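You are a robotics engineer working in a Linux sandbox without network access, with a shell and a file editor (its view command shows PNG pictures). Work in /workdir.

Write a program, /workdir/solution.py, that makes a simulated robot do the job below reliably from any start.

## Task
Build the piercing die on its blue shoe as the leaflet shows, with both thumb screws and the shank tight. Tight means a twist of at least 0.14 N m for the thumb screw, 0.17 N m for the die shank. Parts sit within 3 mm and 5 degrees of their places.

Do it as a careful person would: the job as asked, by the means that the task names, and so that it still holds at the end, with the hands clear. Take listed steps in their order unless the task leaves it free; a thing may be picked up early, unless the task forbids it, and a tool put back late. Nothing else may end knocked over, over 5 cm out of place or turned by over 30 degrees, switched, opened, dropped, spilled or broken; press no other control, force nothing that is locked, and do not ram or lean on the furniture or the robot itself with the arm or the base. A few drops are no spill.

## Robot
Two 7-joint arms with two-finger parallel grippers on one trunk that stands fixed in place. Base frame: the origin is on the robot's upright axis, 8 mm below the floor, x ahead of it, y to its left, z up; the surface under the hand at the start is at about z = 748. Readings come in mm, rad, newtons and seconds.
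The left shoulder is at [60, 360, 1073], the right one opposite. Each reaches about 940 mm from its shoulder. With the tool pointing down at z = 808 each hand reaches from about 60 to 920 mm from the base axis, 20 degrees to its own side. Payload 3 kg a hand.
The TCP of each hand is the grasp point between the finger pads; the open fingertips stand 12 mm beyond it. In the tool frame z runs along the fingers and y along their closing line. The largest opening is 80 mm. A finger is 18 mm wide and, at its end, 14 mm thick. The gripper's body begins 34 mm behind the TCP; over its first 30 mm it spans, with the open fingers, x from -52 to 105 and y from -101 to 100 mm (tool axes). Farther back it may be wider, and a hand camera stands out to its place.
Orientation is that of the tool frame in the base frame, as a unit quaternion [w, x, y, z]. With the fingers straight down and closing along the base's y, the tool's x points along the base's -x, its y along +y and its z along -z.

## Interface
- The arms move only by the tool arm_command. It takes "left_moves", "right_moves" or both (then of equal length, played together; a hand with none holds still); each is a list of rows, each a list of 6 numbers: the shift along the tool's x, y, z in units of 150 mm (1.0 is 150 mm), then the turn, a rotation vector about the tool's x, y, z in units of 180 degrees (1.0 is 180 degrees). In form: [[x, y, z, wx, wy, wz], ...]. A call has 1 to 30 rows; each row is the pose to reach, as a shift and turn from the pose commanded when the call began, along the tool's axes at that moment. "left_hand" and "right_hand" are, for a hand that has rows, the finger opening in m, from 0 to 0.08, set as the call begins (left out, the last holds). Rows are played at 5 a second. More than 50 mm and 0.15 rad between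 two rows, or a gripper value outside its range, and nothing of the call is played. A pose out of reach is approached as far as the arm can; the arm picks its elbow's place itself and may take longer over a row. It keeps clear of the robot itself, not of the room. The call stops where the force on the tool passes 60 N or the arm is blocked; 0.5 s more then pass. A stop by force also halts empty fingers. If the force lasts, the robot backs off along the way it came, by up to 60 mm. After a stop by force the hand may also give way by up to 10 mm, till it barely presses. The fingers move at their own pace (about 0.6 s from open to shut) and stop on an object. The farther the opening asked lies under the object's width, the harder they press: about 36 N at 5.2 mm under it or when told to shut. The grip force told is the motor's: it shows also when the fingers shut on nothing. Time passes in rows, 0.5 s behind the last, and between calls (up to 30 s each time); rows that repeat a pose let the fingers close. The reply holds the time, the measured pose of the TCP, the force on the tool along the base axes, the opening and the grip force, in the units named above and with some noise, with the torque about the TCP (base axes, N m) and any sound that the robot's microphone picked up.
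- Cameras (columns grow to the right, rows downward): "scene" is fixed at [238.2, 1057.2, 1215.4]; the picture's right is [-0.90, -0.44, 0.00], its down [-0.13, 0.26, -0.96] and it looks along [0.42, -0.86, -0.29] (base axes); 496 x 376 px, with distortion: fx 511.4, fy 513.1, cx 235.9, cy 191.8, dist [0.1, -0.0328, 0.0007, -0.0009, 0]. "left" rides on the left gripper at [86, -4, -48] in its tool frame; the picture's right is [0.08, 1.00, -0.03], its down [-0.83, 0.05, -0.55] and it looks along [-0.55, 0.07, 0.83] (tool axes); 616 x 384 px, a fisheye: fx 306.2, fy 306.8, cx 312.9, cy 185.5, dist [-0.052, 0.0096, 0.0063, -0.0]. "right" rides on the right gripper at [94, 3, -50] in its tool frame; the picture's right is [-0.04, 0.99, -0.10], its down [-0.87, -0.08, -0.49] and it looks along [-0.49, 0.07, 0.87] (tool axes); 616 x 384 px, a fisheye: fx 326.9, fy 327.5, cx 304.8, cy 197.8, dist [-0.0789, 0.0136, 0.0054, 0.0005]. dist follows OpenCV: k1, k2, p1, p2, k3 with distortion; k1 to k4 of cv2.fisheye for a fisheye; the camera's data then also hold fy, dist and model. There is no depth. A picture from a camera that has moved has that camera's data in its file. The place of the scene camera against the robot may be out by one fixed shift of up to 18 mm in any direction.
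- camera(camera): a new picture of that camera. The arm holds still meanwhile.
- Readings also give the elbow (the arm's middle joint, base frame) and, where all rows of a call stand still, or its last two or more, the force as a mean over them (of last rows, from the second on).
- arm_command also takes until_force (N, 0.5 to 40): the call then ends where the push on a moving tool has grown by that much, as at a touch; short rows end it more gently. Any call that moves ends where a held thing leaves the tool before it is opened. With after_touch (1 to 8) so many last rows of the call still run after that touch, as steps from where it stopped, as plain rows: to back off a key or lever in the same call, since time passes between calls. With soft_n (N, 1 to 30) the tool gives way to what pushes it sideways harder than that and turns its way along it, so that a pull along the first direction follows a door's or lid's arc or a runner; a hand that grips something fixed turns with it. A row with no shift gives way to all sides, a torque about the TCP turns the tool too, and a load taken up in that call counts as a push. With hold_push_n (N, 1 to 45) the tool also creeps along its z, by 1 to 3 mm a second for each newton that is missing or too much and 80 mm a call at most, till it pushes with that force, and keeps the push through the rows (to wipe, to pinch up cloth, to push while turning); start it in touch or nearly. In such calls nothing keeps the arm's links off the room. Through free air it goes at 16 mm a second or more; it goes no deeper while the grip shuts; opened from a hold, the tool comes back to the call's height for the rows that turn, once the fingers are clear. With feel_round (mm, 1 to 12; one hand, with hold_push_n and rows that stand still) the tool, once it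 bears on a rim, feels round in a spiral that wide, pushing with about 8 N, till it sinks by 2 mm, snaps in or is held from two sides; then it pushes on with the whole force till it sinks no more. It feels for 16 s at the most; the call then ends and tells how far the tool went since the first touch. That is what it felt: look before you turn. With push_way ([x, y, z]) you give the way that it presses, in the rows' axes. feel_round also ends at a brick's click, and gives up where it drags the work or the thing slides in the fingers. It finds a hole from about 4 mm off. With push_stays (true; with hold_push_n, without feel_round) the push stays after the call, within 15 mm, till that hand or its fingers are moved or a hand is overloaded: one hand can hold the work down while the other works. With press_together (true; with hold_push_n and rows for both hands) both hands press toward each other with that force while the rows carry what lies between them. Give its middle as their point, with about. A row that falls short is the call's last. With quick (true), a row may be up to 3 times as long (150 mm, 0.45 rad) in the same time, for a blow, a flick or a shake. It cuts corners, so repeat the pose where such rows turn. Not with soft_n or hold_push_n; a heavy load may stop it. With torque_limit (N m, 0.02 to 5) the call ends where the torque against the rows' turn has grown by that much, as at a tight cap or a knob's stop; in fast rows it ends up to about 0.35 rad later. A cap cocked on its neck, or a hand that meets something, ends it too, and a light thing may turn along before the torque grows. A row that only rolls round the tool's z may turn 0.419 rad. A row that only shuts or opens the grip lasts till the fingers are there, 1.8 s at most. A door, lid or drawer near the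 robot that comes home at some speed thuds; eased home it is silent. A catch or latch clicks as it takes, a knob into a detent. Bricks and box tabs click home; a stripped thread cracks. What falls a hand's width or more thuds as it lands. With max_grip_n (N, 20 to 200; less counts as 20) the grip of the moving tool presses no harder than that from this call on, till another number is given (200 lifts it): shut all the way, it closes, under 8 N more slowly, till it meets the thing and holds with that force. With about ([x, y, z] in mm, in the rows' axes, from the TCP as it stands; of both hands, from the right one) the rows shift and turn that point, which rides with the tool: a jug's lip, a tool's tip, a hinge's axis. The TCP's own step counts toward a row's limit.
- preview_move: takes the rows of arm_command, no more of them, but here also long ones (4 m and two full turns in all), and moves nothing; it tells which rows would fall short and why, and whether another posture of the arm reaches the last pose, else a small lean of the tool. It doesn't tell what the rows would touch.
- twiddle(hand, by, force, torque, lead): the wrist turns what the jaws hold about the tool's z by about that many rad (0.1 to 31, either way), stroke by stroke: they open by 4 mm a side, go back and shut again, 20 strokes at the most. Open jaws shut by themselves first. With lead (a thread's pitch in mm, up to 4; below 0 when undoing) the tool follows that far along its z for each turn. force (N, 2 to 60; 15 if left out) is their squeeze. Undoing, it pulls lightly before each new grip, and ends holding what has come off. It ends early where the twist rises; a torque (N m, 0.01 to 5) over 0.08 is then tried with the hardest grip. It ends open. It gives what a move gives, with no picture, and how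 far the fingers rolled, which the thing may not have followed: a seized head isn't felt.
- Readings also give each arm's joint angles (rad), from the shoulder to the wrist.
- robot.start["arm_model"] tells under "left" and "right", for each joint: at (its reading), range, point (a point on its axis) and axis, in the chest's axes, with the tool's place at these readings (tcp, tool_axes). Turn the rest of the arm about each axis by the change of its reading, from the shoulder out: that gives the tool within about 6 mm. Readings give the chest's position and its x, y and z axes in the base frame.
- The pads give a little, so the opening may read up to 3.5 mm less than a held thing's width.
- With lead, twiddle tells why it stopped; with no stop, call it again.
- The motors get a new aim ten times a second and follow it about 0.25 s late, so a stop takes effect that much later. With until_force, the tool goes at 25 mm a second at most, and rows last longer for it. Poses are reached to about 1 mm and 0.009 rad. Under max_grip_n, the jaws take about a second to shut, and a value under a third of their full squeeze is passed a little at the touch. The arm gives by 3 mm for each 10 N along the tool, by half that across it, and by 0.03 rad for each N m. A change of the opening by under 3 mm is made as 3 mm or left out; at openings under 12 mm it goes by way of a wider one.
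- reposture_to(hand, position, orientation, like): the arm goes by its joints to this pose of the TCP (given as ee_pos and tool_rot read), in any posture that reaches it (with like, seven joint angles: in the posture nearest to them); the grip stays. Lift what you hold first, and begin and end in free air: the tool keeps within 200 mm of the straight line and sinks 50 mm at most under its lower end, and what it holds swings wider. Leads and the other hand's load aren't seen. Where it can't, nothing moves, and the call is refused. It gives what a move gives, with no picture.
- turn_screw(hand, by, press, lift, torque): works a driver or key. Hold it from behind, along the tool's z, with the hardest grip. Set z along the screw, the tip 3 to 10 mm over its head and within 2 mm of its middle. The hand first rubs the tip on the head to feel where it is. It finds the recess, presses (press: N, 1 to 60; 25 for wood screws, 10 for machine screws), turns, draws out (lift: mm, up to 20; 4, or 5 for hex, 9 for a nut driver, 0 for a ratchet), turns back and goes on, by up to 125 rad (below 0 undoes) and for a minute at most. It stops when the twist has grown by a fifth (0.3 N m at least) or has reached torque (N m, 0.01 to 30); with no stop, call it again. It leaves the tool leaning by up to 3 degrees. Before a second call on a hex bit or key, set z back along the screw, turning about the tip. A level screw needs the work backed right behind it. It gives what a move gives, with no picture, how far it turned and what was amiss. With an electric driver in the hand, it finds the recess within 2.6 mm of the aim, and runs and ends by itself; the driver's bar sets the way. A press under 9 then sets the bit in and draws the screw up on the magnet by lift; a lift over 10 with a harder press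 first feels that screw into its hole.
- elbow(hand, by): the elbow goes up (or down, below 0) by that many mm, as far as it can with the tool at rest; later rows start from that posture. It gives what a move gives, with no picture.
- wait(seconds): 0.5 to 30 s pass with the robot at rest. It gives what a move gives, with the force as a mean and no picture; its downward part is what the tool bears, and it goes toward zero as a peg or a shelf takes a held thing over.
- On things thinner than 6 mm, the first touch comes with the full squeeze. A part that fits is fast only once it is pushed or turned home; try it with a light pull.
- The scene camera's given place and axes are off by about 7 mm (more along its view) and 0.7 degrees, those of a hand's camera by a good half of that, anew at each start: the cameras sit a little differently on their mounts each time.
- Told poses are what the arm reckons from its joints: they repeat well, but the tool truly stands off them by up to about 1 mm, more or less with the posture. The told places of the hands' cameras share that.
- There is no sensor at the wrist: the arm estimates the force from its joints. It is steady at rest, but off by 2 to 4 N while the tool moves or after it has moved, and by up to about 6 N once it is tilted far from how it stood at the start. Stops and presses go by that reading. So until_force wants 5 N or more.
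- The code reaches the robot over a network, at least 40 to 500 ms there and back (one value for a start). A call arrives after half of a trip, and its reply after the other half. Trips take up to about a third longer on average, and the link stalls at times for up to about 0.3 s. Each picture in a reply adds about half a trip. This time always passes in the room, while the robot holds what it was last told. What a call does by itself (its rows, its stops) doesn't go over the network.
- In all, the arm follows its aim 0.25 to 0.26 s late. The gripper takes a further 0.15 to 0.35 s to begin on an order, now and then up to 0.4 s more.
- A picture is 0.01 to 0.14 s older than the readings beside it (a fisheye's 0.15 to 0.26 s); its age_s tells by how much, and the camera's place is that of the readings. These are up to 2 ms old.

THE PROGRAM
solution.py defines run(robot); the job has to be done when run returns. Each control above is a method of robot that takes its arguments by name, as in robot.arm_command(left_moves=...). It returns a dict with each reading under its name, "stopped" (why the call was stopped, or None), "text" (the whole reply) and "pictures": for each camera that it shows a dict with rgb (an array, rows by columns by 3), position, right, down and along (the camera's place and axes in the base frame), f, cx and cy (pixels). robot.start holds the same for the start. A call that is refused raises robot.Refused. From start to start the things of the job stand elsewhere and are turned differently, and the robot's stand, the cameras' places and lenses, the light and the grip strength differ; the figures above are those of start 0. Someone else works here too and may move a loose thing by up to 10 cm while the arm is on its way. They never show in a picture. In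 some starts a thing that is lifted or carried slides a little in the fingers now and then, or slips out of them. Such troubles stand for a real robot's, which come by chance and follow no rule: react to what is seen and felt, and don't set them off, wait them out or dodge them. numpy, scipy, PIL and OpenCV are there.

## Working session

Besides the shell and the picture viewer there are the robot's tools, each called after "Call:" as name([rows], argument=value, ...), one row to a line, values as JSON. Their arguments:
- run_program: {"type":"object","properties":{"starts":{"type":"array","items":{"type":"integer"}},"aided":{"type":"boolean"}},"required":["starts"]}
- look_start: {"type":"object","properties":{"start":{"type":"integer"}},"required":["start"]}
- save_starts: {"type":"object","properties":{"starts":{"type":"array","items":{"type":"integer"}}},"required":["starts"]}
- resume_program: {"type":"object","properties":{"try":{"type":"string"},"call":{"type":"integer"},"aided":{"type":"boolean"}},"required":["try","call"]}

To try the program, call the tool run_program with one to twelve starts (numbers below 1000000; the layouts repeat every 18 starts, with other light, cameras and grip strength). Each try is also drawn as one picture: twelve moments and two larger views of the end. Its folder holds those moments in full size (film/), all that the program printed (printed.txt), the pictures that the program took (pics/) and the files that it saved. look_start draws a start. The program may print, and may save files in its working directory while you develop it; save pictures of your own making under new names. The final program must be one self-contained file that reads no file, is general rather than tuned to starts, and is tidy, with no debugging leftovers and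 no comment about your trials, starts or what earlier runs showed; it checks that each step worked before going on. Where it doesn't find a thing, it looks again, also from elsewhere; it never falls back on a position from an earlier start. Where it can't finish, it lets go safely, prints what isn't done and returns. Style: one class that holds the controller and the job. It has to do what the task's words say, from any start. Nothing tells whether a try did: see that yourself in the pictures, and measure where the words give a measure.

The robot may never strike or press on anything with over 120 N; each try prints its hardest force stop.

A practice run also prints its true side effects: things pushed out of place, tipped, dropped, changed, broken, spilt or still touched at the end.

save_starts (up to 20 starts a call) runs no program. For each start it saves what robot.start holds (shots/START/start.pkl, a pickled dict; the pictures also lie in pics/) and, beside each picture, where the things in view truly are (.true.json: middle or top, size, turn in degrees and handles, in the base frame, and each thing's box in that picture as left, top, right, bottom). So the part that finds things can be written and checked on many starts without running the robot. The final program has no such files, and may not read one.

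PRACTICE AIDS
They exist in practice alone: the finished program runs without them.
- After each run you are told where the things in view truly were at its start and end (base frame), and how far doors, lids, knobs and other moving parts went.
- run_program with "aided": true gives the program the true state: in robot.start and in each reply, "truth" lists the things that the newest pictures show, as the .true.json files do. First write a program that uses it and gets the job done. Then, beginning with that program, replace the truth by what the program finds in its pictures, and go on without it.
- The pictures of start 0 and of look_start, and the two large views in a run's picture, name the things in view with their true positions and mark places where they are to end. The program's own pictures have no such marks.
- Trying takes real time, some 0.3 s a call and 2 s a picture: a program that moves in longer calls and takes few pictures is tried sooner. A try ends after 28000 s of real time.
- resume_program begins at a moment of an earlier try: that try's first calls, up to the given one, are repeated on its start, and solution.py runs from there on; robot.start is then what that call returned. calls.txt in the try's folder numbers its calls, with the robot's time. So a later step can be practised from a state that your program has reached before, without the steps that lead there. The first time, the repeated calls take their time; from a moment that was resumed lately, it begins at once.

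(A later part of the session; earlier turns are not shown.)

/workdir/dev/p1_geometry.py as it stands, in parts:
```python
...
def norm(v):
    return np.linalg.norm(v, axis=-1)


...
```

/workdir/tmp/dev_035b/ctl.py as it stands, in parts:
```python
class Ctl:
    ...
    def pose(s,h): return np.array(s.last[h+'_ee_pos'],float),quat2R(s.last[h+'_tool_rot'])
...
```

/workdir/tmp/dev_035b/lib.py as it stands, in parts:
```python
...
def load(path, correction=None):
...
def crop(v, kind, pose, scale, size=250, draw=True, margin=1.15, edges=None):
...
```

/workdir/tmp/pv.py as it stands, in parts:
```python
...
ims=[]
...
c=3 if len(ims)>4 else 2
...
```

Call:
run_program(starts=[336,337,338,339,340,341,342,343,344], aided=true)

```text
start 336: the program ran to its end; ended at 1927 s after 1151 calls; force stops 1, the hardest at 60 N; side effects: none; picture: runs/037_start336/film.png
truly, at the start (base frame, mm): dowel pin middle [765.0, 153.0, 757.0], turned -63.0 degrees; guide post middle [821.0, 178.0, 795.0], turned 150.0 degrees; dowel pin middle [746.0, 63.0, 757.0], turned -94.0 degrees; guide post middle [809.0, 125.0, 795.0], turned -140.0 degrees; die plate middle [566.0, -219.0, 741.0], turned -5.0 degrees; die button middle [639.0, -166.0, 741.0], turned -108.0 degrees; die button middle [837.0, -59.0, 741.0], turned -150.0 degrees; stripper plate middle [513.0, -537.0, 739.0], turned -158.0 degrees; lift spring middle [534.0, -134.0, 765.0], turned -97.0 degrees; lift spring middle [594.0, -129.0, 765.0], turned -33.0 degrees; punch plate middle [774.0, -365.0, 740.0], turned 19.0 degrees; headed punch middle [756.0, 108.0, 760.0], turned -161.0 degrees; headed punch middle [775.0, 198.0, 760.0], turned -177.0 degrees; top plate middle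 [627.0, -429.0, 739.0], turned 71.0 degrees; stop pin middle [582.0, 24.0, 752.0], turned -120.0 degrees; thumb screw middle [707.0, 297.0, 744.0], turned -82.0 degrees
truly, at the end (base frame, mm): dowel pin middle [740.0, -227.0, 765.0], turned -91.0 degrees; guide post middle [778.0, -146.0, 795.0], turned 119.0 degrees; dowel pin middle [746.0, -162.0, 765.0], turned -113.0 degrees; guide post middle [711.0, -243.0, 795.0], turned -170.0 degrees; die plate middle [743.0, -194.0, 765.0], turned 56.0 degrees; stripper plate middle [743.0, -194.0, 778.0], turned -124.0 degrees; lift spring middle [711.0, -243.0, 788.0], turned -110.0 degrees; lift spring middle [778.0, -146.0, 788.0], turned -26.0 degrees; punch plate middle [745.0, -194.0, 826.0], turned 55.0 degrees; headed punch middle [751.0, -187.0, 811.0], turned 175.0 degrees; headed punch middle [740.0, -202.0, 811.0], turned 158.0 degrees; top plate middle [746.0, -194.0, 839.0], turned 55.0 degrees; thumb screw middle [772.0, -180.0, 780.0], turned 161.0 degrees; thumb screw middle [714.0, -209.0, 780.0], turned 124.0 degrees; die shank middle [745.0, -194.0, 860.0], turned 119.0 degrees; die shoe middle [743.0, -195.0, 745.0], turned -124.0 degrees
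At 202 s: the spring slipped out of the fingers; trying again.
At 299 s: the die plate slipped out of the fingers; trying again.
At 363 s: the button slipped out of the fingers; trying again.
At 1116 s: the screw slipped out of the fingers; trying again.
At 1578 s: the punch slipped out of the fingers; trying again.
At 1682 s: the punch slipped out of the fingers; trying again.

start 337: the program ran to its end; ended at 4858 s after 2656 calls; force stops 0; side effects: none; picture: runs/037_start337/film.png
truly, at the start (base frame, mm): dowel pin middle [831.0, 212.0, 770.0], turned -53.0 degrees; guide post middle [860.0, 174.0, 805.0], turned 46.0 degrees; dowel pin middle [802.0, 179.0, 770.0], turned 113.0 degrees; guide post middle [827.0, 136.0, 805.0], turned -76.0 degrees; die plate middle [597.0, -459.0, 754.0], turned -107.0 degrees; die button middle [656.0, 171.0, 754.0], turned 39.0 degrees; die button middle [881.0, -34.0, 754.0], turned 6.0 degrees; stripper plate middle [613.0, -237.0, 752.0], turned 1.0 degrees; lift spring middle [614.0, 16.0, 777.0], turned -3.0 degrees; lift spring middle [673.0, -22.0, 777.0], turned 115.0 degrees; punch plate middle [707.0, -432.0, 753.0], turned -65.0 degrees; headed punch middle [774.0, 146.0, 772.0], turned -95.0 degrees; headed punch middle [745.0, 113.0, 772.0], turned 146.0 degrees; top plate middle [733.0, -333.0, 752.0], turned -26.0 degrees; stop pin middle [683.0, -220.0, 764.0], turned 147.0 degrees; thumb screw middle [670.0, -106.0, 757.0], turned 94.0 degrees
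truly, at the end (base frame, mm): dowel pin middle [796.0, -203.0, 777.0], turned -73.0 degrees; guide post middle [574.0, 14.0, 754.0], turned 129.0 degrees; dowel pin middle [600.0, 55.0, 751.0], turned 144.0 degrees; guide post middle [927.0, -53.0, 754.0], turned -41.0 degrees; die plate middle [785.0, -174.0, 777.0], turned -100.0 degrees; die button middle [786.0, -165.0, 777.0], turned -40.0 degrees; die button middle [784.0, -182.0, 777.0], turned 96.0 degrees; stripper plate middle [786.0, -174.0, 789.0], turned 80.0 degrees; lift spring middle [577.0, 50.0, 777.0], turned -11.0 degrees; lift spring middle [673.0, -22.0, 777.0], turned 115.0 degrees; punch plate middle [707.0, -432.0, 753.0], turned -65.0 degrees; headed punch middle [774.0, 146.0, 772.0], turned -95.0 degrees; headed punch middle [745.0, 113.0, 772.0], turned 146.0 degrees; top plate middle [733.0, -333.0, 752.0], turned -26.0 degrees; stop pin middle [821.0, -180.0, 776.0], turned -172.0 degrees; thumb screw middle [766.0, -198.0, 792.0], turned -109.0 degrees
At 233 s: the stop pin slipped out of the fingers; trying again.
At 322 s: the screw is no longer where it was; trying again.
At 369 s: the screw slipped out of the fingers; trying again.
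At 463 s: the stripper slipped out of the fingers; trying again.
At 714 s: the dowel slipped out of the fingers; trying again.
At 848 s: the dowel is no longer where it was; trying again.
At 996 s: the dowel is no longer where it was; trying again.
At 1112 s: the dowel is no longer where it was; trying again.
At 1272 s: the dowel is no longer where it was; trying again.
At 1761 s: the die plate slipped out of the fingers; trying again.
At 1876 s: the button slipped out of the fingers; trying again.
At 2054 s: the button slipped out of the fingers; trying again.
At 2465 s: the post slipped out of the fingers; trying again.
At 2613 s: the post slipped out of the fingers; trying again.
At 3146 s: the post is not found; trying again.
At 3645 s: the post is not found; trying again.
At 4132 s: the post is not found; trying again.
At 4635 s: no hand gets at the post; trying again.
At 4658 s: no hand gets at the post; trying again.
At 4683 s: no hand gets at the post; trying again.
At 4708 s: no hand gets at the post; trying again.
At 4731 s: no hand gets at the post; trying again.

start 338: the program ran to its end; ended at 3973 s after 2488 calls; force stops 0; side effects: pd shank on the floor; picture: runs/037_start338/film.png
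truly, at the start (base frame, mm): dowel pin middle [690.0, 193.0, 767.0], turned -11.0 degrees; guide post middle [726.0, 276.0, 803.0], turned 30.0 degrees; dowel pin middle [684.0, 236.0, 767.0], turned -167.0 degrees; guide post middle [732.0, 225.0, 803.0], turned 171.0 degrees; die plate middle [593.0, -121.0, 752.0], turned -127.0 degrees; die button middle [595.0, -195.0, 752.0], turned -173.0 degrees; die button middle [538.0, 40.0, 752.0], turned -1.0 degrees; stripper plate middle [596.0, -333.0, 750.0], turned -53.0 degrees; lift spring middle [841.0, 23.0, 774.0], turned 132.0 degrees; lift spring middle [777.0, -378.0, 774.0], turned -178.0 degrees; punch plate middle [706.0, -269.0, 751.0], turned -78.0 degrees; headed punch middle [679.0, 280.0, 769.0], turned 101.0 degrees; headed punch middle [695.0, 150.0, 769.0], turned 35.0 degrees; top plate middle [855.0, -255.0, 750.0], turned 28.0 degrees; stop pin middle [851.0, 235.0, 762.0], turned -25.0 degrees; thumb screw middle [566.0, 152.0, 755.0], turned -106.0 degrees
truly, at the end (base frame, mm): guide post middle [759.0, 39.0, 803.0], turned 13.0 degrees; dowel pin middle [744.0, 10.0, 775.0], turned 168.0 degrees; guide post middle [760.0, -72.0, 803.0], turned 155.0 degrees; die plate middle [759.0, -16.0, 774.0], turned -90.0 degrees; stripper plate middle [759.0, -16.0, 787.0], turned -90.0 degrees; lift spring middle [760.0, -73.0, 797.0], turned 122.0 degrees; lift spring middle [758.0, 39.0, 797.0], turned -137.0 degrees; punch plate middle [759.0, -17.0, 833.0], turned -90.0 degrees; headed punch middle [759.0, -26.0, 818.0], turned 83.0 degrees; headed punch middle [759.0, -8.0, 818.0], turned 28.0 degrees; top plate middle [760.0, -17.0, 845.0], turned 90.0 degrees; thumb screw middle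 [745.0, -44.0, 790.0], turned 62.0 degrees; die shoe middle [759.0, -17.0, 756.0], turned -90.0 degrees; drilled pin board middle [715.0, 219.0, 756.0], turned -83.0 degrees; leaflet middle [1062.0, -57.0, 877.0], turned -90.0 degrees
At 204 s: the shank slipped out of the fingers; trying again.
At 642 s: the shank is not found; trying again.
At 1138 s: the shank is not found; trying again.
At 1592 s: the shank is not found; trying again.
At 2022 s: the shank is not found; trying again.
At 2633 s: the dowel slipped out of the fingers; trying again.
At 2765 s: no grip serves the dowel as it lies; trying again.
At 2982 s: the button slipped out of the fingers; trying again.
At 3017 s: no grip serves the button as it lies; trying again.
At 3648 s: the spring slipped out of the fingers; trying again.
At 3806 s: the punch slipped out of the fingers; trying again.

start 339: the program ran to its end; ended at 2783 s after 1771 calls; force stops 0; side effects: none; picture: runs/037_start339/film.png
truly, at the start (base frame, mm): dowel pin middle [645.0, 248.0, 766.0], turned -122.0 degrees; guide post middle [658.0, 378.0, 802.0], turned 44.0 degrees; dowel pin middle [622.0, 333.0, 766.0], turned -111.0 degrees; guide post middle [672.0, 329.0, 802.0], turned -35.0 degrees; die plate middle [704.0, -93.0, 751.0], turned -86.0 degrees; die button middle [551.0, 180.0, 751.0], turned -100.0 degrees; die button middle [542.0, 124.0, 751.0], turned -60.0 degrees; stripper plate middle [721.0, -286.0, 748.0], turned 155.0 degrees; lift spring middle [670.0, 194.0, 773.0], turned 85.0 degrees; lift spring middle [884.0, 189.0, 773.0], turned -25.0 degrees; punch plate middle [885.0, -71.0, 750.0], turned 35.0 degrees; headed punch middle [633.0, 291.0, 768.0], turned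 116.0 degrees; headed punch middle [611.0, 375.0, 768.0], turned -109.0 degrees; top plate middle [810.0, -242.0, 749.0], turned -57.0 degrees; stop pin middle [810.0, 235.0, 761.0], turned -119.0 degrees; thumb screw middle [798.0, 457.0, 753.0], turned 111.0 degrees
truly, at the end (base frame, mm): dowel pin middle [762.0, 142.0, 773.0], turned -139.0 degrees; guide post middle [750.0, 172.0, 802.0], turned 15.0 degrees; dowel pin middle [822.0, 129.0, 773.0], turned -120.0 degrees; guide post middle [834.0, 98.0, 802.0], turned -55.0 degrees; die plate middle [792.0, 135.0, 773.0], turned -41.0 degrees; stripper plate middle [792.0, 135.0, 785.0], turned -41.0 degrees; lift spring middle [751.0, 172.0, 795.0], turned 74.0 degrees; lift spring middle [834.0, 99.0, 795.0], turned -68.0 degrees; punch plate middle [792.0, 135.0, 832.0], turned 139.0 degrees; top plate middle [792.0, 135.0, 844.0], turned -41.0 degrees; stop pin middle [816.0, 163.0, 772.0], turned 2.0 degrees; thumb screw middle [803.0, 107.0, 788.0], turned 145.0 degrees; thumb screw middle [782.0, 165.0, 788.0], turned 116.0 degrees; die shank middle [792.0, 135.0, 864.0], turned -149.0 degrees; die shoe middle [792.0, 136.0, 754.0], turned -41.0 degrees; drilled pin board middle [655.0, 319.0, 754.0], turned -75.0 degrees
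At 525 s: the die plate slipped out of the fingers; trying again.
At 643 s: the button slipped out of the fingers; trying again.
At 751 s: the stop pin slipped out of the fingers; trying again.
At 1196 s: the spring slipped out of the fingers; trying again.
At 1312 s: the spring is not in its seat; trying again.
At 1534 s: the spring is not found; trying again.
At 1758 s: the spring is not found; trying again.
At 1988 s: the spring is not found; trying again.
At 2358 s: the punch slipped out of the fingers; trying again.
At 2417 s: the punch slipped out of the fingers; trying again.

start 340: the program ran to its end; ended at 2178 s after 1167 calls; force stops 0; side effects: none; picture: runs/037_start340/film.png
truly, at the start (base frame, mm): dowel pin middle [642.0, 395.0, 769.0], turned 173.0 degrees; guide post middle [690.0, 394.0, 805.0], turned 26.0 degrees; dowel pin middle [658.0, 308.0, 769.0], turned -130.0 degrees; guide post middle [700.0, 343.0, 805.0], turned 152.0 degrees; die plate middle [669.0, -138.0, 753.0], turned 159.0 degrees; die button middle [647.0, -184.0, 753.0], turned -91.0 degrees; die button middle [646.0, -31.0, 753.0], turned -78.0 degrees; stripper plate middle [618.0, 106.0, 751.0], turned -78.0 degrees; lift spring middle [895.0, 214.0, 776.0], turned 18.0 degrees; lift spring middle [757.0, -285.0, 776.0], turned -123.0 degrees; punch plate middle [801.0, -172.0, 752.0], turned -74.0 degrees; headed punch middle [650.0, 351.0, 771.0], turned -129.0 degrees; headed punch middle [667.0, 264.0, 771.0], turned -97.0 degrees; top plate middle [860.0, -119.0, 751.0], turned -82.0 degrees; stop pin middle [734.0, 223.0, 763.0], turned -14.0 degrees; thumb screw middle [705.0, 115.0, 756.0], turned -92.0 degrees
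truly, at the end (base frame, mm): guide post middle [785.0, 160.0, 805.0], turned -29.0 degrees; dowel pin middle [770.0, 130.0, 776.0], turned -150.0 degrees; guide post middle [786.0, 46.0, 805.0], turned 111.0 degrees; die plate middle [785.0, 103.0, 776.0], turned 90.0 degrees; stripper plate middle [785.0, 103.0, 788.0], turned -90.0 degrees; lift spring middle [786.0, 45.0, 798.0], turned -28.0 degrees; lift spring middle [786.0, 161.0, 798.0], turned -102.0 degrees; punch plate middle [786.0, 103.0, 835.0], turned -90.0 degrees; headed punch middle [786.0, 112.0, 820.0], turned -128.0 degrees; top plate middle [786.0, 103.0, 847.0], turned -90.0 degrees; thumb screw middle [771.0, 75.0, 791.0], turned -159.0 degrees; die shank middle [786.0, 103.0, 867.0], turned 154.0 degrees; die shoe middle [786.0, 103.0, 757.0], turned -90.0 degrees; drilled pin board middle [682.0, 335.0, 757.0], turned -79.0 degrees; leaflet middle [1073.0, 74.0, 879.0], turned -88.0 degrees
At 223 s: the shank slipped out of the fingers; trying again.
At 890 s: the stripper slipped out of the fingers; trying again.
At 1141 s: the post slipped out of the fingers; trying again.
At 1485 s: the punch slipped out of the fingers; trying again.
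At 1683 s: no grip serves the punch as it lies; trying again.
At 1764 s: the punch is no longer where it was; trying again.

start 341: the program ran to its end; ended at 1629 s after 960 calls; force stops 1, the hardest at 60 N; side effects: none; picture: runs/037_start341/film.png
truly, at the start (base frame, mm): dowel pin middle [743.0, 277.0, 768.0], turned -1.0 degrees; guide post middle [783.0, 249.0, 805.0], turned 130.0 degrees; dowel pin middle [725.0, 235.0, 768.0], turned -90.0 degrees; guide post middle [763.0, 201.0, 805.0], turned -130.0 degrees; die plate middle [851.0, 327.0, 752.0], turned 51.0 degrees; die button middle [592.0, 180.0, 752.0], turned 40.0 degrees; die button middle [594.0, 147.0, 752.0], turned 7.0 degrees; stripper plate middle [615.0, -245.0, 750.0], turned 50.0 degrees; lift spring middle [603.0, 92.0, 775.0], turned 76.0 degrees; lift spring middle [609.0, 251.0, 775.0], turned -141.0 degrees; punch plate middle [692.0, -301.0, 751.0], turned 69.0 degrees; headed punch middle [708.0, 193.0, 770.0], turned 134.0 degrees; headed punch middle [691.0, 151.0, 770.0], turned -157.0 degrees; top plate middle [839.0, -263.0, 750.0], turned -73.0 degrees; stop pin middle [620.0, 50.0, 763.0], turned 120.0 degrees; thumb screw middle [614.0, -151.0, 755.0], turned -152.0 degrees
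truly, at the end (base frame, mm): dowel pin middle [783.0, -27.0, 776.0], turned -18.0 degrees; guide post middle [792.0, 4.0, 805.0], turned 106.0 degrees; dowel pin middle [824.0, -76.0, 776.0], turned -108.0 degrees; guide post middle [814.0, -109.0, 805.0], turned -158.0 degrees; die plate middle [803.0, -52.0, 775.0], turned 101.0 degrees; stripper plate middle [803.0, -51.0, 788.0], turned 101.0 degrees; lift spring middle [792.0, 4.0, 798.0], turned 68.0 degrees; lift spring middle [813.0, -109.0, 798.0], turned -170.0 degrees; punch plate middle [803.0, -53.0, 836.0], turned 101.0 degrees; headed punch middle [805.0, -62.0, 820.0], turned 114.0 degrees; headed punch middle [801.0, -44.0, 820.0], turned -178.0 degrees; top plate middle [803.0, -53.0, 848.0], turned -79.0 degrees; thumb screw middle [794.0, -82.0, 790.0], turned 87.0 degrees; thumb screw middle [813.0, -21.0, 790.0], turned 114.0 degrees; die shank middle [803.0, -53.0, 869.0], turned -159.0 degrees; drilled pin board middle [744.0, 203.0, 756.0], turned -112.0 degrees
At 1464 s: the shank slipped out of the fingers; trying again.

start 342: the program ran to its end; ended at 2923 s after 1554 calls; force stops 1, the hardest at 67 N; side effects: none; picture: runs/037_start342/film.png
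truly, at the start (base frame, mm): dowel pin middle [738.0, 199.0, 772.0], turned -171.0 degrees; guide post middle [806.0, 316.0, 809.0], turned 147.0 degrees; dowel pin middle [746.0, 244.0, 772.0], turned -152.0 degrees; guide post middle [798.0, 264.0, 809.0], turned -67.0 degrees; die plate middle [765.0, -383.0, 756.0], turned 19.0 degrees; die button middle [591.0, 262.0, 756.0], turned 75.0 degrees; die button middle [659.0, -210.0, 756.0], turned 114.0 degrees; stripper plate middle [680.0, -314.0, 753.0], turned -49.0 degrees; lift spring middle [662.0, -137.0, 779.0], turned 36.0 degrees; lift spring middle [633.0, 19.0, 779.0], turned 92.0 degrees; punch plate middle [807.0, -238.0, 755.0], turned -106.0 degrees; headed punch middle [753.0, 289.0, 774.0], turned -10.0 degrees; headed punch middle [760.0, 333.0, 774.0], turned -140.0 degrees; top plate middle [920.0, -243.0, 754.0], turned -133.0 degrees; stop pin middle [698.0, 68.0, 766.0], turned -39.0 degrees; thumb screw middle [645.0, 90.0, 758.0], turned 150.0 degrees
truly, at the end (base frame, mm): dowel pin middle [732.0, 201.0, 772.0], turned -173.0 degrees; guide post middle [806.0, 56.0, 809.0], turned 139.0 degrees; dowel pin middle [741.0, 245.0, 772.0], turned -154.0 degrees; guide post middle [842.0, -55.0, 809.0], turned -91.0 degrees; die plate middle [822.0, 6.0, 779.0], turned 107.0 degrees; stripper plate middle [821.0, 4.0, 792.0], turned -73.0 degrees; lift spring middle [842.0, -54.0, 802.0], turned 45.0 degrees; lift spring middle [807.0, 55.0, 802.0], turned -150.0 degrees; punch plate middle [824.0, 0.0, 840.0], turned -72.0 degrees; headed punch middle [821.0, 9.0, 824.0], turned -20.0 degrees; headed punch middle [827.0, -8.0, 824.0], turned -142.0 degrees; top plate middle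 [824.0, 1.0, 852.0], turned -72.0 degrees; thumb screw middle [829.0, 35.0, 795.0], turned 92.0 degrees; thumb screw middle [815.0, -28.0, 795.0], turned -174.0 degrees; die shank middle [896.0, 31.0, 760.0], turned -58.0 degrees; die shoe middle [825.0, 0.0, 759.0], turned -72.0 degrees
At 190 s: the spring slipped out of the fingers; trying again.
At 404 s: the screw slipped out of the fingers; trying again.
At 588 s: the dowel is no longer where it was; trying again.
At 847 s: the dowel is no longer where it was; trying again.
At 1028 s: the dowel is no longer where it was; trying again.
At 1166 s: no hand gets at the dowel; trying again.
At 1191 s: no hand gets at the dowel; trying again.
At 1243 s: no hand gets at the dowel; trying again.
At 1266 s: no hand gets at the dowel; trying again.
At 1292 s: no hand gets at the dowel; trying again.
At 1317 s: no hand gets at the dowel; trying again.
At 1341 s: no hand gets at the dowel; trying again.
At 1553 s: the button slipped out of the fingers; trying again.
At 1600 s: the button is no longer where it was; trying again.
At 1823 s: the die plate is not seen in its place; trying again.
At 2034 s: the post slipped out of the fingers; trying again.
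At 2421 s: the punch slipped out of the fingers; trying again.
At 2542 s: the top plate slipped out of the fingers; trying again.
At 2690 s: no hand gets at the shank; trying again.
At 2715 s: no hand gets at the shank; trying again.
At 2737 s: no hand gets at the shank; trying again.
At 2760 s: no hand gets at the shank; trying again.
At 2781 s: no hand gets at the shank; trying again.

start 343: the program ran to its end; ended at 3477 s after 2233 calls; force stops 0; side effects: pd shank on the floor; picture: runs/037_start343/film.png
truly, at the start (base frame, mm): dowel pin middle [693.0, 12.0, 753.0], turned 164.0 degrees; guide post middle [747.0, 32.0, 789.0], turned 11.0 degrees; dowel pin middle [681.0, -30.0, 753.0], turned -98.0 degrees; guide post middle [733.0, -17.0, 789.0], turned 0.0 degrees; die plate middle [850.0, -179.0, 738.0], turned 147.0 degrees; die button middle [628.0, 136.0, 738.0], turned 67.0 degrees; die button middle [634.0, -167.0, 738.0], turned -4.0 degrees; stripper plate middle [586.0, -283.0, 735.0], turned 47.0 degrees; lift spring middle [671.0, -387.0, 760.0], turned -88.0 degrees; lift spring middle [822.0, -297.0, 760.0], turned -89.0 degrees; punch plate middle [791.0, -408.0, 737.0], turned 61.0 degrees; headed punch middle [705.0, 54.0, 755.0], turned -94.0 degrees; headed punch middle [668.0, -72.0, 755.0], turned 7.0 degrees; top plate middle [586.0, -547.0, 736.0], turned -127.0 degrees; stop pin middle [602.0, 120.0, 748.0], turned 174.0 degrees; thumb screw middle [501.0, -271.0, 740.0], turned 48.0 degrees
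truly, at the end (base frame, mm): dowel pin middle [732.0, -269.0, 760.0], turned 148.0 degrees; guide post middle [718.0, -299.0, 789.0], turned -9.0 degrees; guide post middle [714.0, -188.0, 789.0], turned -9.0 degrees; die plate middle [716.0, -243.0, 760.0], turned -87.0 degrees; stripper plate middle [716.0, -243.0, 772.0], turned 93.0 degrees; lift spring middle [717.0, -299.0, 782.0], turned -76.0 degrees; lift spring middle [713.0, -188.0, 782.0], turned -77.0 degrees; punch plate middle [716.0, -244.0, 818.0], turned 92.0 degrees; top plate middle [717.0, -244.0, 830.0], turned -88.0 degrees; stop pin middle [752.0, -242.0, 759.0], turned 78.0 degrees; thumb screw middle [702.0, -270.0, 776.0], turned -120.0 degrees; thumb screw middle [730.0, -215.0, 776.0], turned 61.0 degrees; die shoe middle [716.0, -243.0, 741.0], turned -88.0 degrees; leaflet middle [1018.0, -302.0, 862.0], turned -106.0 degrees; drilled pin board middle [714.0, -17.0, 741.0], turned -106.0 degrees
At 289 s: the die plate slipped out of the fingers; trying again.
At 569 s: the stop pin slipped out of the fingers; trying again.
At 654 s: the stripper slipped out of the fingers; trying again.
At 740 s: the screw slipped out of the fingers; trying again.
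At 951 s: the post slipped out of the fingers; trying again.
At 1200 s: the punch slipped out of the fingers; trying again.
At 1315 s: the punch slipped out of the fingers; trying again.
At 1484 s: the shank slipped out of the fingers; trying again.
At 1885 s: the shank is not found; trying again.
At 2276 s: the shank is not found; trying again.
At 2663 s: the shank is not found; trying again.
At 3094 s: the shank is not found; trying again.

start 344: the program ran to its end; ended at 4049 s after 2058 calls; force stops 0; side effects: none; picture: runs/037_start344/film.png
truly, at the start (base frame, mm): dowel pin middle [637.0, 388.0, 765.0], turned -166.0 degrees; guide post middle [685.0, 384.0, 802.0], turned 88.0 degrees; dowel pin middle [643.0, 344.0, 765.0], turned -133.0 degrees; guide post middle [692.0, 333.0, 802.0], turned 129.0 degrees; die plate middle [635.0, 105.0, 750.0], turned -150.0 degrees; die button middle [566.0, 37.0, 750.0], turned -37.0 degrees; die button middle [844.0, 113.0, 750.0], turned -160.0 degrees; stripper plate middle [631.0, -174.0, 748.0], turned 27.0 degrees; lift spring middle [775.0, -229.0, 772.0], turned 148.0 degrees; lift spring middle [730.0, -302.0, 772.0], turned -172.0 degrees; punch plate middle [847.0, -113.0, 749.0], turned 109.0 degrees; headed punch middle [648.0, 300.0, 768.0], turned -102.0 degrees; headed punch middle [654.0, 256.0, 768.0], turned 123.0 degrees; top plate middle [735.0, -119.0, 748.0], turned 117.0 degrees; stop pin middle [847.0, 255.0, 760.0], turned -57.0 degrees; thumb screw middle [609.0, 173.0, 753.0], turned -167.0 degrees
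truly, at the end (base frame, mm): dowel pin middle [750.0, 112.0, 773.0], turned 154.0 degrees; guide post middle [630.0, 175.0, 750.0], turned -3.0 degrees; dowel pin middle [500.0, 485.0, 746.0], turned -135.0 degrees; guide post middle [766.0, 141.0, 802.0], turned 99.0 degrees; die plate middle [763.0, 84.0, 772.0], turned -93.0 degrees; stripper plate middle [763.0, 84.0, 785.0], turned 87.0 degrees; lift spring middle [775.0, -229.0, 772.0], turned 148.0 degrees; lift spring middle [730.0, -302.0, 772.0], turned -172.0 degrees; punch plate middle [847.0, -113.0, 749.0], turned 109.0 degrees; headed punch middle [648.0, 300.0, 768.0], turned -102.0 degrees; headed punch middle [654.0, 256.0, 768.0], turned 123.0 degrees; top plate middle [735.0, -119.0, 748.0], turned 117.0 degrees; stop pin middle [819.0, 143.0, 760.0], turned -14.0 degrees; thumb screw middle [748.0, 58.0, 788.0], turned -132.0 degrees; thumb screw middle [780.0, 111.0, 788.0], turned -161.0 degrees; die shank middle [563.0, 206.0, 754.0], turned -71.0 degrees
At 355 s: the dowel slipped out of the fingers; trying again.
At 513 s: no grip serves the dowel as it lies; trying again.
At 583 s: no grip serves the dowel as it lies; trying again.
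At 651 s: no grip serves the dowel as it lies; trying again.
At 721 s: no grip serves the dowel as it lies; trying again.
At 792 s: no grip serves the dowel as it lies; trying again.
At 907 s: the die plate slipped out of the fingers; trying again.
At 1188 s: the stop pin slipped out of the fingers; trying again.
At 1312 s: no hand gets to [715.  81. 790.]; trying again.
At 1319 s: the stop pin slipped out of the fingers; trying again.
At 1460 s: no grip brings the stop pin to its seat; trying again.
At 1595 s: no grip brings the stop pin to its seat; trying again.
At 1853 s: the screw slipped out of the fingers; trying again.
At 2151 s: the post slipped out of the fingers; trying again.
At 2190 s: the post is no longer where it was; trying again.
At 2246 s: the post slipped out of the fingers; trying again.
At 2292 s: the fingers did not get the post; trying again.
At 2320 s: the post is no longer where it was; trying again.
At 2877 s: the post is no longer where it was; trying again.
At 3111 s: the post is no longer where it was; trying again.
At 3642 s: the post is not found; trying again.
At 3900 s: the fingers did not get the post; trying again.
At 3940 s: the fingers did not get the post; trying again.
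```

```bash
cd /workdir; cat lgr; for r in 342; do grep -E 'INJECT|NUDGE|FAILURE|GIVEUP|DOUBT|\] found|fixture|pins|confirm|site|SLID|CHECKPOINT' runs/037_start$r/log.txt | cut -c1-190 | head -90; done
```

```text
#!/bin/sh
# lgr run_start from to [exclude] : log lines between two call numbers
awk -v a=$2 -v b=$3 '{n=substr($1,2)+0; if(n>=a&&n<=b) print}' /workdir/runs/$1/log.txt | grep -v " cand \|stage\|UNREACH${4:+\\|$4}" | sed 's/ r[0-9]*\]/]/; s/  */ /g; s/np.float64//g; s/\([0-9]\.[0-9][0-9]\)[0-9]*/\1/g' | cut -c1-${W:-170}
[30 t30 r27] fixture leaflet 0.348 975.000 150.000 -96.000 753.000
[30 t30 r27] fixture shoe 0.666 825.000 0.000 -72.000 753.000
[30 t30 r28] fixture block 0.676 775.000 265.000 -99.000 753.000
[70 t106 r98] fixture leaflet 0.375 980.000 140.000 -96.000 747.556
[70 t106 r99] fixture shoe 0.807 827.500 -5.000 -72.000 747.556
[70 t106 r103] fixture block 0.803 777.500 262.500 -99.000 747.556
[70 t106 r103] pins [-0.82 -0.79  0.03  0.06]
[86 t142 r126] fixture leaflet 0.372 980.000 140.000 -96.000 748.057
[86 t142 r127] fixture shoe 0.809 827.500 -5.000 -72.000 748.057
[86 t142 r130] fixture block 0.809 777.500 262.500 -99.000 748.057
[86 t142 r130] pins [-0.82 -0.8   0.03  0.06]
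[86 t142 r135] found punch plate 0.987 [ 805.96 -238.65  761.33] 1.000 0 
[86 t142 r135] found top plate 0.828 [ 919.24 -243.48  759.6 ] 1.000 0 
[86 t142 r144] found die plate 0.986 [ 764.2  -383.75  763.43] 1.000 0 
[86 t142 r144] found stripper 0.978 [ 679.81 -314.26  758.55] 1.000 0 
[86 t142 r148] found spring 0.837 [632.82  18.64 809.37] 1.000 0 
[86 t142 r148] found spring 0.811 [ 661.33 -136.85  809.61] 1.000 0 
[86 t142 r155] found screw 0.674 [665.81  78.09 758.69] 0.000 0 
[86 t142 r155] found screw 0.642 [734.54  12.65 758.96] 0.000 0 
[86 t142 r160] found stop pin 0.755 [698.33  68.46 784.72] 1.000 0 
[86 t142 r162] found shank 0.690 [899.1  133.68 759.98] 0.000 0 
[86 t142 r163] found button 0.900 [ 658.74 -210.27  763.26] 1.000 0 
[86 t142 r163] found button 0.868 [590.6  261.87 763.45] 1.000 0 
[86 t142 r163] CHECKPOINT survey
[86 t142 r164] site shoe [-140.    0.    0.] [688.45  -5.16 771.2 ]
[93 t175 r196] found spring 0.685 [633.01  18.71 808.66] 1.000 0 
[93 t175 r196] confirm spring 0.825 [0.81 0.81] [633.04  18.81 808.56] [ 0.03  0.1  -0.1 ]
[96 t178 r198] confirm spring 0.789 [0.81 0.81 0.72] [633.01  18.83 808.47] [-0.02  0.02 -0.09]
[104 t188 r205] INJECT spring [632.7  18.8 835.6] 33.309
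[105 t190 r205] FAILURE the spring slipped out of the fingers
[115 t207 r219] found spring 0.684 [685.   -21.48 760.77] 0.000 0 
[115 t207 r220] site shoe [-140.    0.    0.] [688.45  -5.16 771.2 ]
[121 t234 r268] found stop pin 0.724 [698.56  68.53 784.86] 1.000 0 
[121 t234 r268] confirm stop pin 0.816 [0.71 0.86] [698.53  68.55 784.96] [-0.04  0.02  0.09]
[124 t239 r271] confirm stop pin 0.798 [0.71 0.86 0.75] [698.57  68.61 784.84] [ 0.04  0.06 -0.11]
[144 t289 r324] found spring 0.690 [623.53 -15.69 760.73] 0.000 0 
[144 t289 r324] confirm spring 0.878 [0.88 0.89] [623.46 -15.59 760.54] [-0.07  0.1  -0.18]
[147 t293 r328] confirm spring 0.884 [0.88 0.89 0.9 ] [623.64 -15.64 760.27] [ 0.18 -0.05 -0.27]
[170 t346 r374] found screw 0.583 [734.62  13.34 758.41] 0.000 0 
[170 t346 r374] confirm screw 0.878 [0.82 0.89] [734.62  13.29 758.35] [-0.   -0.05 -0.06]
[173 t350 r377] confirm screw 0.862 [0.81 0.89 0.82] [734.61  13.28 758.52] [-0.02 -0.01  0.17]
[190 t386 r411] found screw 0.617 [666.25  78.51 758.44] 0.000 0 
[190 t386 r411] confirm screw 0.845 [0.77 0.9 ] [666.24  78.47 758.38] [-0.01 -0.05 -0.07]
[193 t389 r414] confirm screw 0.826 [0.75 0.88 0.8 ] [666.26  78.47 758.63] [0.02 0.01 0.26]
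[202 t403 r424] INJECT screw [603.6 334.6 838.6] 78.008
[203 t404 r425] FAILURE the screw slipped out of the fingers
[211 t413 r433] found screw 0.654 [552.22 338.11 760.67] 0.200 0 
[211 t413 r433] site shoe [-140.    0.    0.] [688.45  -5.16 771.2 ]
[287 t532 r519] SLID shoe [ -1.62 -11.19  -0.  ] 8.241
[287 t532 r523] NUDGE shank left [872.07 128.13 748.06] [0.98 0.2  0.  ] [-66.24 -44.86   0.  ] [898.42 163.36 764.74] [ 0.38 -0.18 -0.91] [ 0.82 -0.4   0.42]
[304 t570 r546] found shank 0.477 [896.71  95.56 759.96] 0.000 0 
[304 t570 r546] CHECKPOINT dowel
[316 t588 r559] confirm dowel 0.132 [0.24 0.15] [739.06 200.52 791.37] [ 0.89  1.26 -0.14]
[316 t588 r559] FAILURE the dowel is no longer where it was
[476 t822 r748] found dowel 0.687 [1061.84 -622.77  750.52] 0.100 -2 
[490 t847 r765] confirm dowel 0.361 [0.3  0.45] [746.46 245.34 791.44] [ 1.03  1.35 -0.07]
[490 t847 r765] FAILURE the dowel is no longer where it was
[597 t1012 r902] found dowel 0.419 [732.18 202.64 810.69] 1.000 23 
[609 t1028 r915] confirm dowel 0.329 [0.42 0.26] [732.82 200.87 810.4 ] [ 0.64 -1.77 -0.29]
[609 t1028 r915] FAILURE the dowel is no longer where it was
[701 t1166 r1033] found dowel 0.468 [970.1   91.02 751.92] 0.000 0 
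[701 t1166 r1058] FAILURE no hand gets at the dowel
[703 t1191 r1104] FAILURE no hand gets at the dowel
[705 t1218 r1142] FAILURE no hand gets at the dowel
[705 t1218 r1142] GIVEUP no hand gets at the dowel
[707 t1243 r1153] CHECKPOINT dowel
[707 t1243 r1182] FAILURE no hand gets at the dowel
[709 t1266 r1221] FAILURE no hand gets at the dowel
[711 t1292 r1256] FAILURE no hand gets at the dowel
[713 t1317 r1292] FAILURE no hand gets at the dowel
[715 t1341 r1328] FAILURE no hand gets at the dowel
[717 t1366 r1375] FAILURE no hand gets at the dowel
[717 t1366 r1375] GIVEUP no hand gets at the dowel
[719 t1393 r1386] CHECKPOINT die plate
[731 t1408 r1400] found die plate 0.994 [ 765.08 -383.36  763.55] 1.000 0 
[731 t1408 r1400] confirm die plate 1.000 [0.99 0.99] [ 765.09 -383.36  763.55] [0.01 0.01 0.  ]
[734 t1411 r1402] confirm die plate 1.000 [0.99 0.99 0.99] [ 765.12 -383.39  763.58] [ 0.03 -0.04  0.02]
[752 t1438 r1431] CHECKPOINT button
[766 t1463 r1448] found button 0.819 [590.87 262.47 763.06] 1.000 0 
[766 t1463 r1448] confirm button 0.874 [0.82 0.88] [590.86 262.47 762.94] [-0.01 -0.   -0.12]
[769 t1466 r1451] confirm button 0.869 [0.82 0.89 0.82] [591.02 262.49 763.2 ] [0.16 0.02 0.26]
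[794 t1509 r1508] CHECKPOINT button
[809 t1533 r1525] found button 0.876 [ 659.2  -209.93  763.26] 1.000 0 
[809 t1533 r1525] confirm button 0.901 [0.95 0.82] [ 659.22 -209.92  763.25] [ 0.02  0.01 -0.01]
[812 t1536 r1527] confirm button 0.885 [0.95 0.83 0.82] [ 659.14 -209.91  763.28] [-0.08  0.01  0.03]
[823 t1552 r1538] INJECT button tilted [ 725.   -401.48  793.06]
[824 t1553 r1538] FAILURE the button slipped out of the fingers
[832 t1562 r1545] found button 0.622 [ 728.4  -360.79  755.36] 0.000 0 
[838 t1596 r1600] found button 0.540 [ 726.23 -375.95  755.15] 0.000 0 
[838 t1596 r1600] confirm button 0.757 [0.72 0.76] [ 726.28 -376.05  755.15] [ 0.06 -0.1   0.  ]
```

```bash
cd /workdir && awk '$1>=287 && $1<=304' runs/037_start342/trace.txt | cut -c1-260; cat tmp/pv.py; cat > tmp/tr.py <<'E'
import sys,glob,pickle,numpy as np
exec(open('/workdir/dev/lib.py').read())
d=sys.argv[1]; name=sys.argv[2]; lo,hi=(int(sys.argv[3]),int(sys.argv[4])) if len(sys.argv)>3 else (0,1e9); seen=[]
for f in sorted(glob.glob(f'/workdir/runs/{d}/v/*.pkl')):
    n=int(f[-8:-4])
    if not lo<=n<=hi: continue
    for t in pickle.load(open(f,'rb'))[2] or []:
        if name in t['name'] and not any(norm(np.array(t['centre'])-c)<1.2 for c in seen):
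            seen.append(np.array(t['centre'])); print(n,t['name'],t['centre'],'yaw',t['yaw'],'tilt',t.get('tilt'))
E
python tmp/tr.py 037_start342 board; python tmp/tr.py 037_start342 dowel;  python tmp/tr.py 037_start342 shank
```

```text
287 camera {'camera': 'right'}  taken
288 preview_move {'right_moves': 25}  every row is in reach
289 arm_command {'right_moves': 25} t542.1 [410.9, -571.0, 1022.6] F[-0.2, 0.6, -0.6] M[-0.1, -0.12, -0.05] gap 79.9 0.2 q7 -0.553 
290 preview_move {'left_moves': 17}  every row is in reach
291 arm_command {'left_moves': 30} t548.9 [898.3, 163.0, 959.0] F[-0.3, -1.4, 0.3] M[0.14, 0.05, 0.06] gap 79.6 0.1 q7 -3.314 
292 arm_command {'left_moves': 7} t550.9 [898.6, 163.3, 809.7] F[-0.5, -0.5, 0.7] M[0.09, -0.02, 0.04] gap 79.6 0.0 q7 -3.323 
293 arm_command {'left_moves': 1, 'left_hand': 0.0} t552.3 [898.6, 163.3, 809.8] F[-0.4, -0.3, 0.8] M[0.08, -0.01, 0.03] gap 0.0 39.8 q7 -3.323 
294 arm_command {'left_moves': 6, 'until_force': 10} t554.9 [898.4, 164.0, 765.4] F[0.3, -1.0, 0.7] M[0.2, 0.12, -0.06] gap 0.0 40.2 q7 -3.342 
295 arm_command {'left_moves': 2, 'until_force': 10} t555.9 [898.6, 163.0, 764.7] F[0.4, -0.8, 0.8] M[0.05, 0.14, 0.08] gap 0.0 40.2 q7 -3.342 
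296 arm_command {'left_moves': 28, 'until_force': 10} t562.1 [832.3, 118.0, 764.3] F[-0.1, -0.4, 0.9] M[0.0, 0.15, 0.01] gap 0.0 40.8 q7 -3.182 
297 arm_command {'left_moves': 4} t563.5 [832.1, 118.3, 804.8] F[0.6, -0.4, -0.2] M[0.08, -0.03, -0.13] gap 0.0 40.0 q7 -3.173 
298 arm_command {'left_moves': 1, 'left_hand': 0.08} t564.9 [832.2, 118.3, 804.7] F[0.3, -0.5, -0.1] M[0.09, -0.06, -0.12] gap 79.9 0.1 q7 -3.173 
299 preview_move {'left_moves': 7}  every row is in reach
300 arm_command {'left_moves': 10} t567.6 [743.8, 114.2, 867.8] F[0.0, -0.1, -0.1] M[0.0, 0.03, 0.03] gap 79.9 0.2 q7 -3.11 
301 camera {'camera': 'left'}  taken
302 preview_move {'left_moves': 7}  every row is in reach
303 arm_command {'left_moves': 10} t570.5 [744.3, -25.5, 867.5] F[0.6, -0.3, 0.3] M[0.1, -0.01, -0.06] gap 79.9 0.0 q7 -2.911 
304 camera {'camera': 'left'}  taken
import sys; sys.path.insert(0,'/workdir/dev')
import pickle, cv2, glob, numpy as np
from sheet import sheet
# pv.py RUN n1 n2 ... : the pictures at or just after those calls
ims=[]
for a in sys.argv[1:]:
    if '_' in a: d=a; fs=sorted(glob.glob(f'/workdir/runs/{d}/v/*.pkl')); continue
    f=next((f for f in fs if int(f[-8:-4])>=int(a)), fs[-1])
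    v=pickle.load(open(f,'rb'))[0]; im=cv2.imdecode(v['rgb'],1); im=(255*(im/255.)**0.75).astype('uint8')
    cv2.putText(im,d[-3:]+':'+f[-8:-4],(5,20),0,0.6,(255,0,0),2); ims.append(im)
c=3 if len(ims)>4 else 2
while len(ims)%c: ims.append(0*ims[0])
cv2.imwrite('/workdir/tmp/pv.png',np.vstack([np.hstack(ims[i:i+c]) for i in range(0,len(ims),c)])[...,::-1])
6 dowel pin [738.0, 199.0, 772.0] yaw -171.0 tilt 0
6 dowel pin [746.0, 244.0, 772.0] yaw -152.0 tilt 0
1204 dowel pin [732.0, 201.0, 772.0] yaw -173.0 tilt 0
1204 dowel pin [741.0, 245.0, 772.0] yaw -154.0 tilt 0
```

```bash
cd /workdir && cat > tmp/t47.py <<'E'
exec(open('/workdir/dev/lib.py').read())
d='runs/037_start342'; ims=[]
for n in (313,316,487,490,606,609):
    v=load(f'{d}/v/{n:04d}.pkl'); st=v.state
    print(n,[(t['name'],t['centre']) for t in v.truth if 'dowel' in t['name'] or 'post' in t['name']], v.camera[:3,3])
    for p in st['parts']:
        if p.kind=='dowel' and p.pose is not None and p.pose[0,3]<800: ims.append(crop(v,'dowel',p.pose,st['scale'],size=300,margin=1.8)); break
cv2.imwrite('tmp/c.png',np.vstack([np.hstack(ims[:3]),np.hstack(ims[3:])])[...,::-1])
E
python tmp/t47.py; python tmp/pv.py 037_start342 313 316 487 490
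```

```text
313 [] [738.56 198.93 891.64]
316 [] [709.97 284.36 891.77]
487 [] [699.91 243.17 916.18]
490 [] [790.34 243.41 916.53]
606 [] [777.64 202.84 910.59]
609 [] [659.75 255.87 934.88]
```

View /workdir/tmp/c.png

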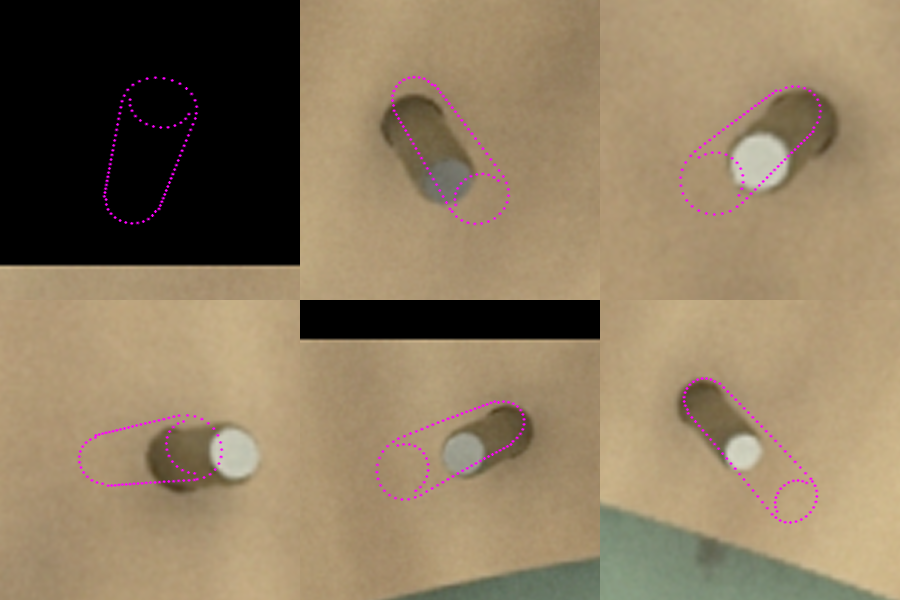

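```bash
cd /workdir && cat > ev <<'E'
#!/bin/sh
awk -v a=$2 -v b=$3 '{n=substr($1,2)+0; if(n>=a&&n<=b) print}' /workdir/runs/$1/log.txt | grep -E "INJECT|NUDGE|FAILURE|GIVEUP|DOUBT|\] found|confirm|set down|relay|SEATED${4:+|$4}" | sed 's/ t[0-9]* r[0-9]*\]/]/; s/  */ /g; s/np.float64//g; s/\([0-9]\.[0-9][0-9]\)[0-9]*/\1/g; s/\([0-9][0-9]\)\.[0-9]*/\1/g' | cut -c1-${W:-110}
E
chmod +x ev; grep -n -E 'INJECT|GIVEUP' runs/037_start337/log.txt | cut -c1-100; ./ev 037_start337 395 900
```

```text
146:[109 t232 r267] INJECT stop pin [680.4 -70.8 851. ] 73.905
203:[171 t367 r401] INJECT screw [ 635.  -245.2  796.1] 33.914
244:[221 t461 r482] INJECT stripper [ 638.  -462.5  795.4] 34.944
323:[352 t712 r675] INJECT dowel [ 608.3 -101.3  854.5] 73.230
1047:[885 t1648 r1437] GIVEUP the dowel is no longer where it was
1078:[944 t1759 r1522] INJECT die plate [ 609.9 -138.7  830.6] 70.072
1127:[1019 t1875 r1607] INJECT button tilted [635.   160.9  791.68]
1189:[1116 t2052 r1782] INJECT button tilted [ 755.   -182.64  791.68]
1342:[1347 t2464 r2222] INJECT post [707.8   6.7 928.3] 79.333
1414:[1434 t2611 r2335] INJECT post [619.7 -88.1 919.4] 70.276
2652:[2594 t4630 r3681] GIVEUP the post is not found
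2666:[2606 t4753 r3860] GIVEUP no hand gets at the post
[423] found dowel 0.37 [ 669 -322 761] 0.00 11 
[423] relay? dowel None ((9.14), (4.95))
[429] confirm dowel 0.15 [0.33 0.06] [ 670 -324 761 ] [ 0.31 -2.1 0.29]
[429] FAILURE the dowel is no longer where it was
[437] DOUBT top plate False
[443] found top plate 0.98 [ 732 -333 757] 1.00 0 
[507] found dowel 0.45 [ 669 -321 761] 0.00 11 
[507] relay? dowel None ((9.14), (4.95))
[513] confirm dowel 0.17 [0.07 0.35] [ 669 -322 761] [-0.46 -0.53 0.26]
[513] FAILURE the dowel is no longer where it was
[521] DOUBT top plate False
[527] found top plate 0.99 [ 732 -333 757] 1.00 0 
[571] found dowel 0.32 [636 19 784] 1.00 0 
[585] confirm dowel 0.23 [0.45 0.17] [637 19 784] [0.55 0.09 0.11]
[585] FAILURE the dowel is no longer where it was
[595] DOUBT spring False
[595] DOUBT spring False
[601] found spring 0.77 [673 -22 805] 1.00 0 
[601] found spring 0.76 [613 17 805] 1.00 0 
[668] found dowel 0.33 [ 691 -339 795 ] 1.00 11 
[680] confirm dowel 0.08 [0.21 0.09] [ 690 -340 795] [-0.92 -0.52 0.09]
[680] FAILURE the dowel is no longer where it was
[688] DOUBT top plate False
[694] found top plate 0.99 [ 732 -333 757] 1.00 0 
[873] found dowel 0.32 [ 718 -369 749] -0.40 8 
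[885] confirm dowel 0.19 [0.19 0.26] [ 716 -369 749] [-1.9 0.09 0.04]
[885] FAILURE the dowel is no longer where it was
[885] GIVEUP the dowel is no longer where it was
```

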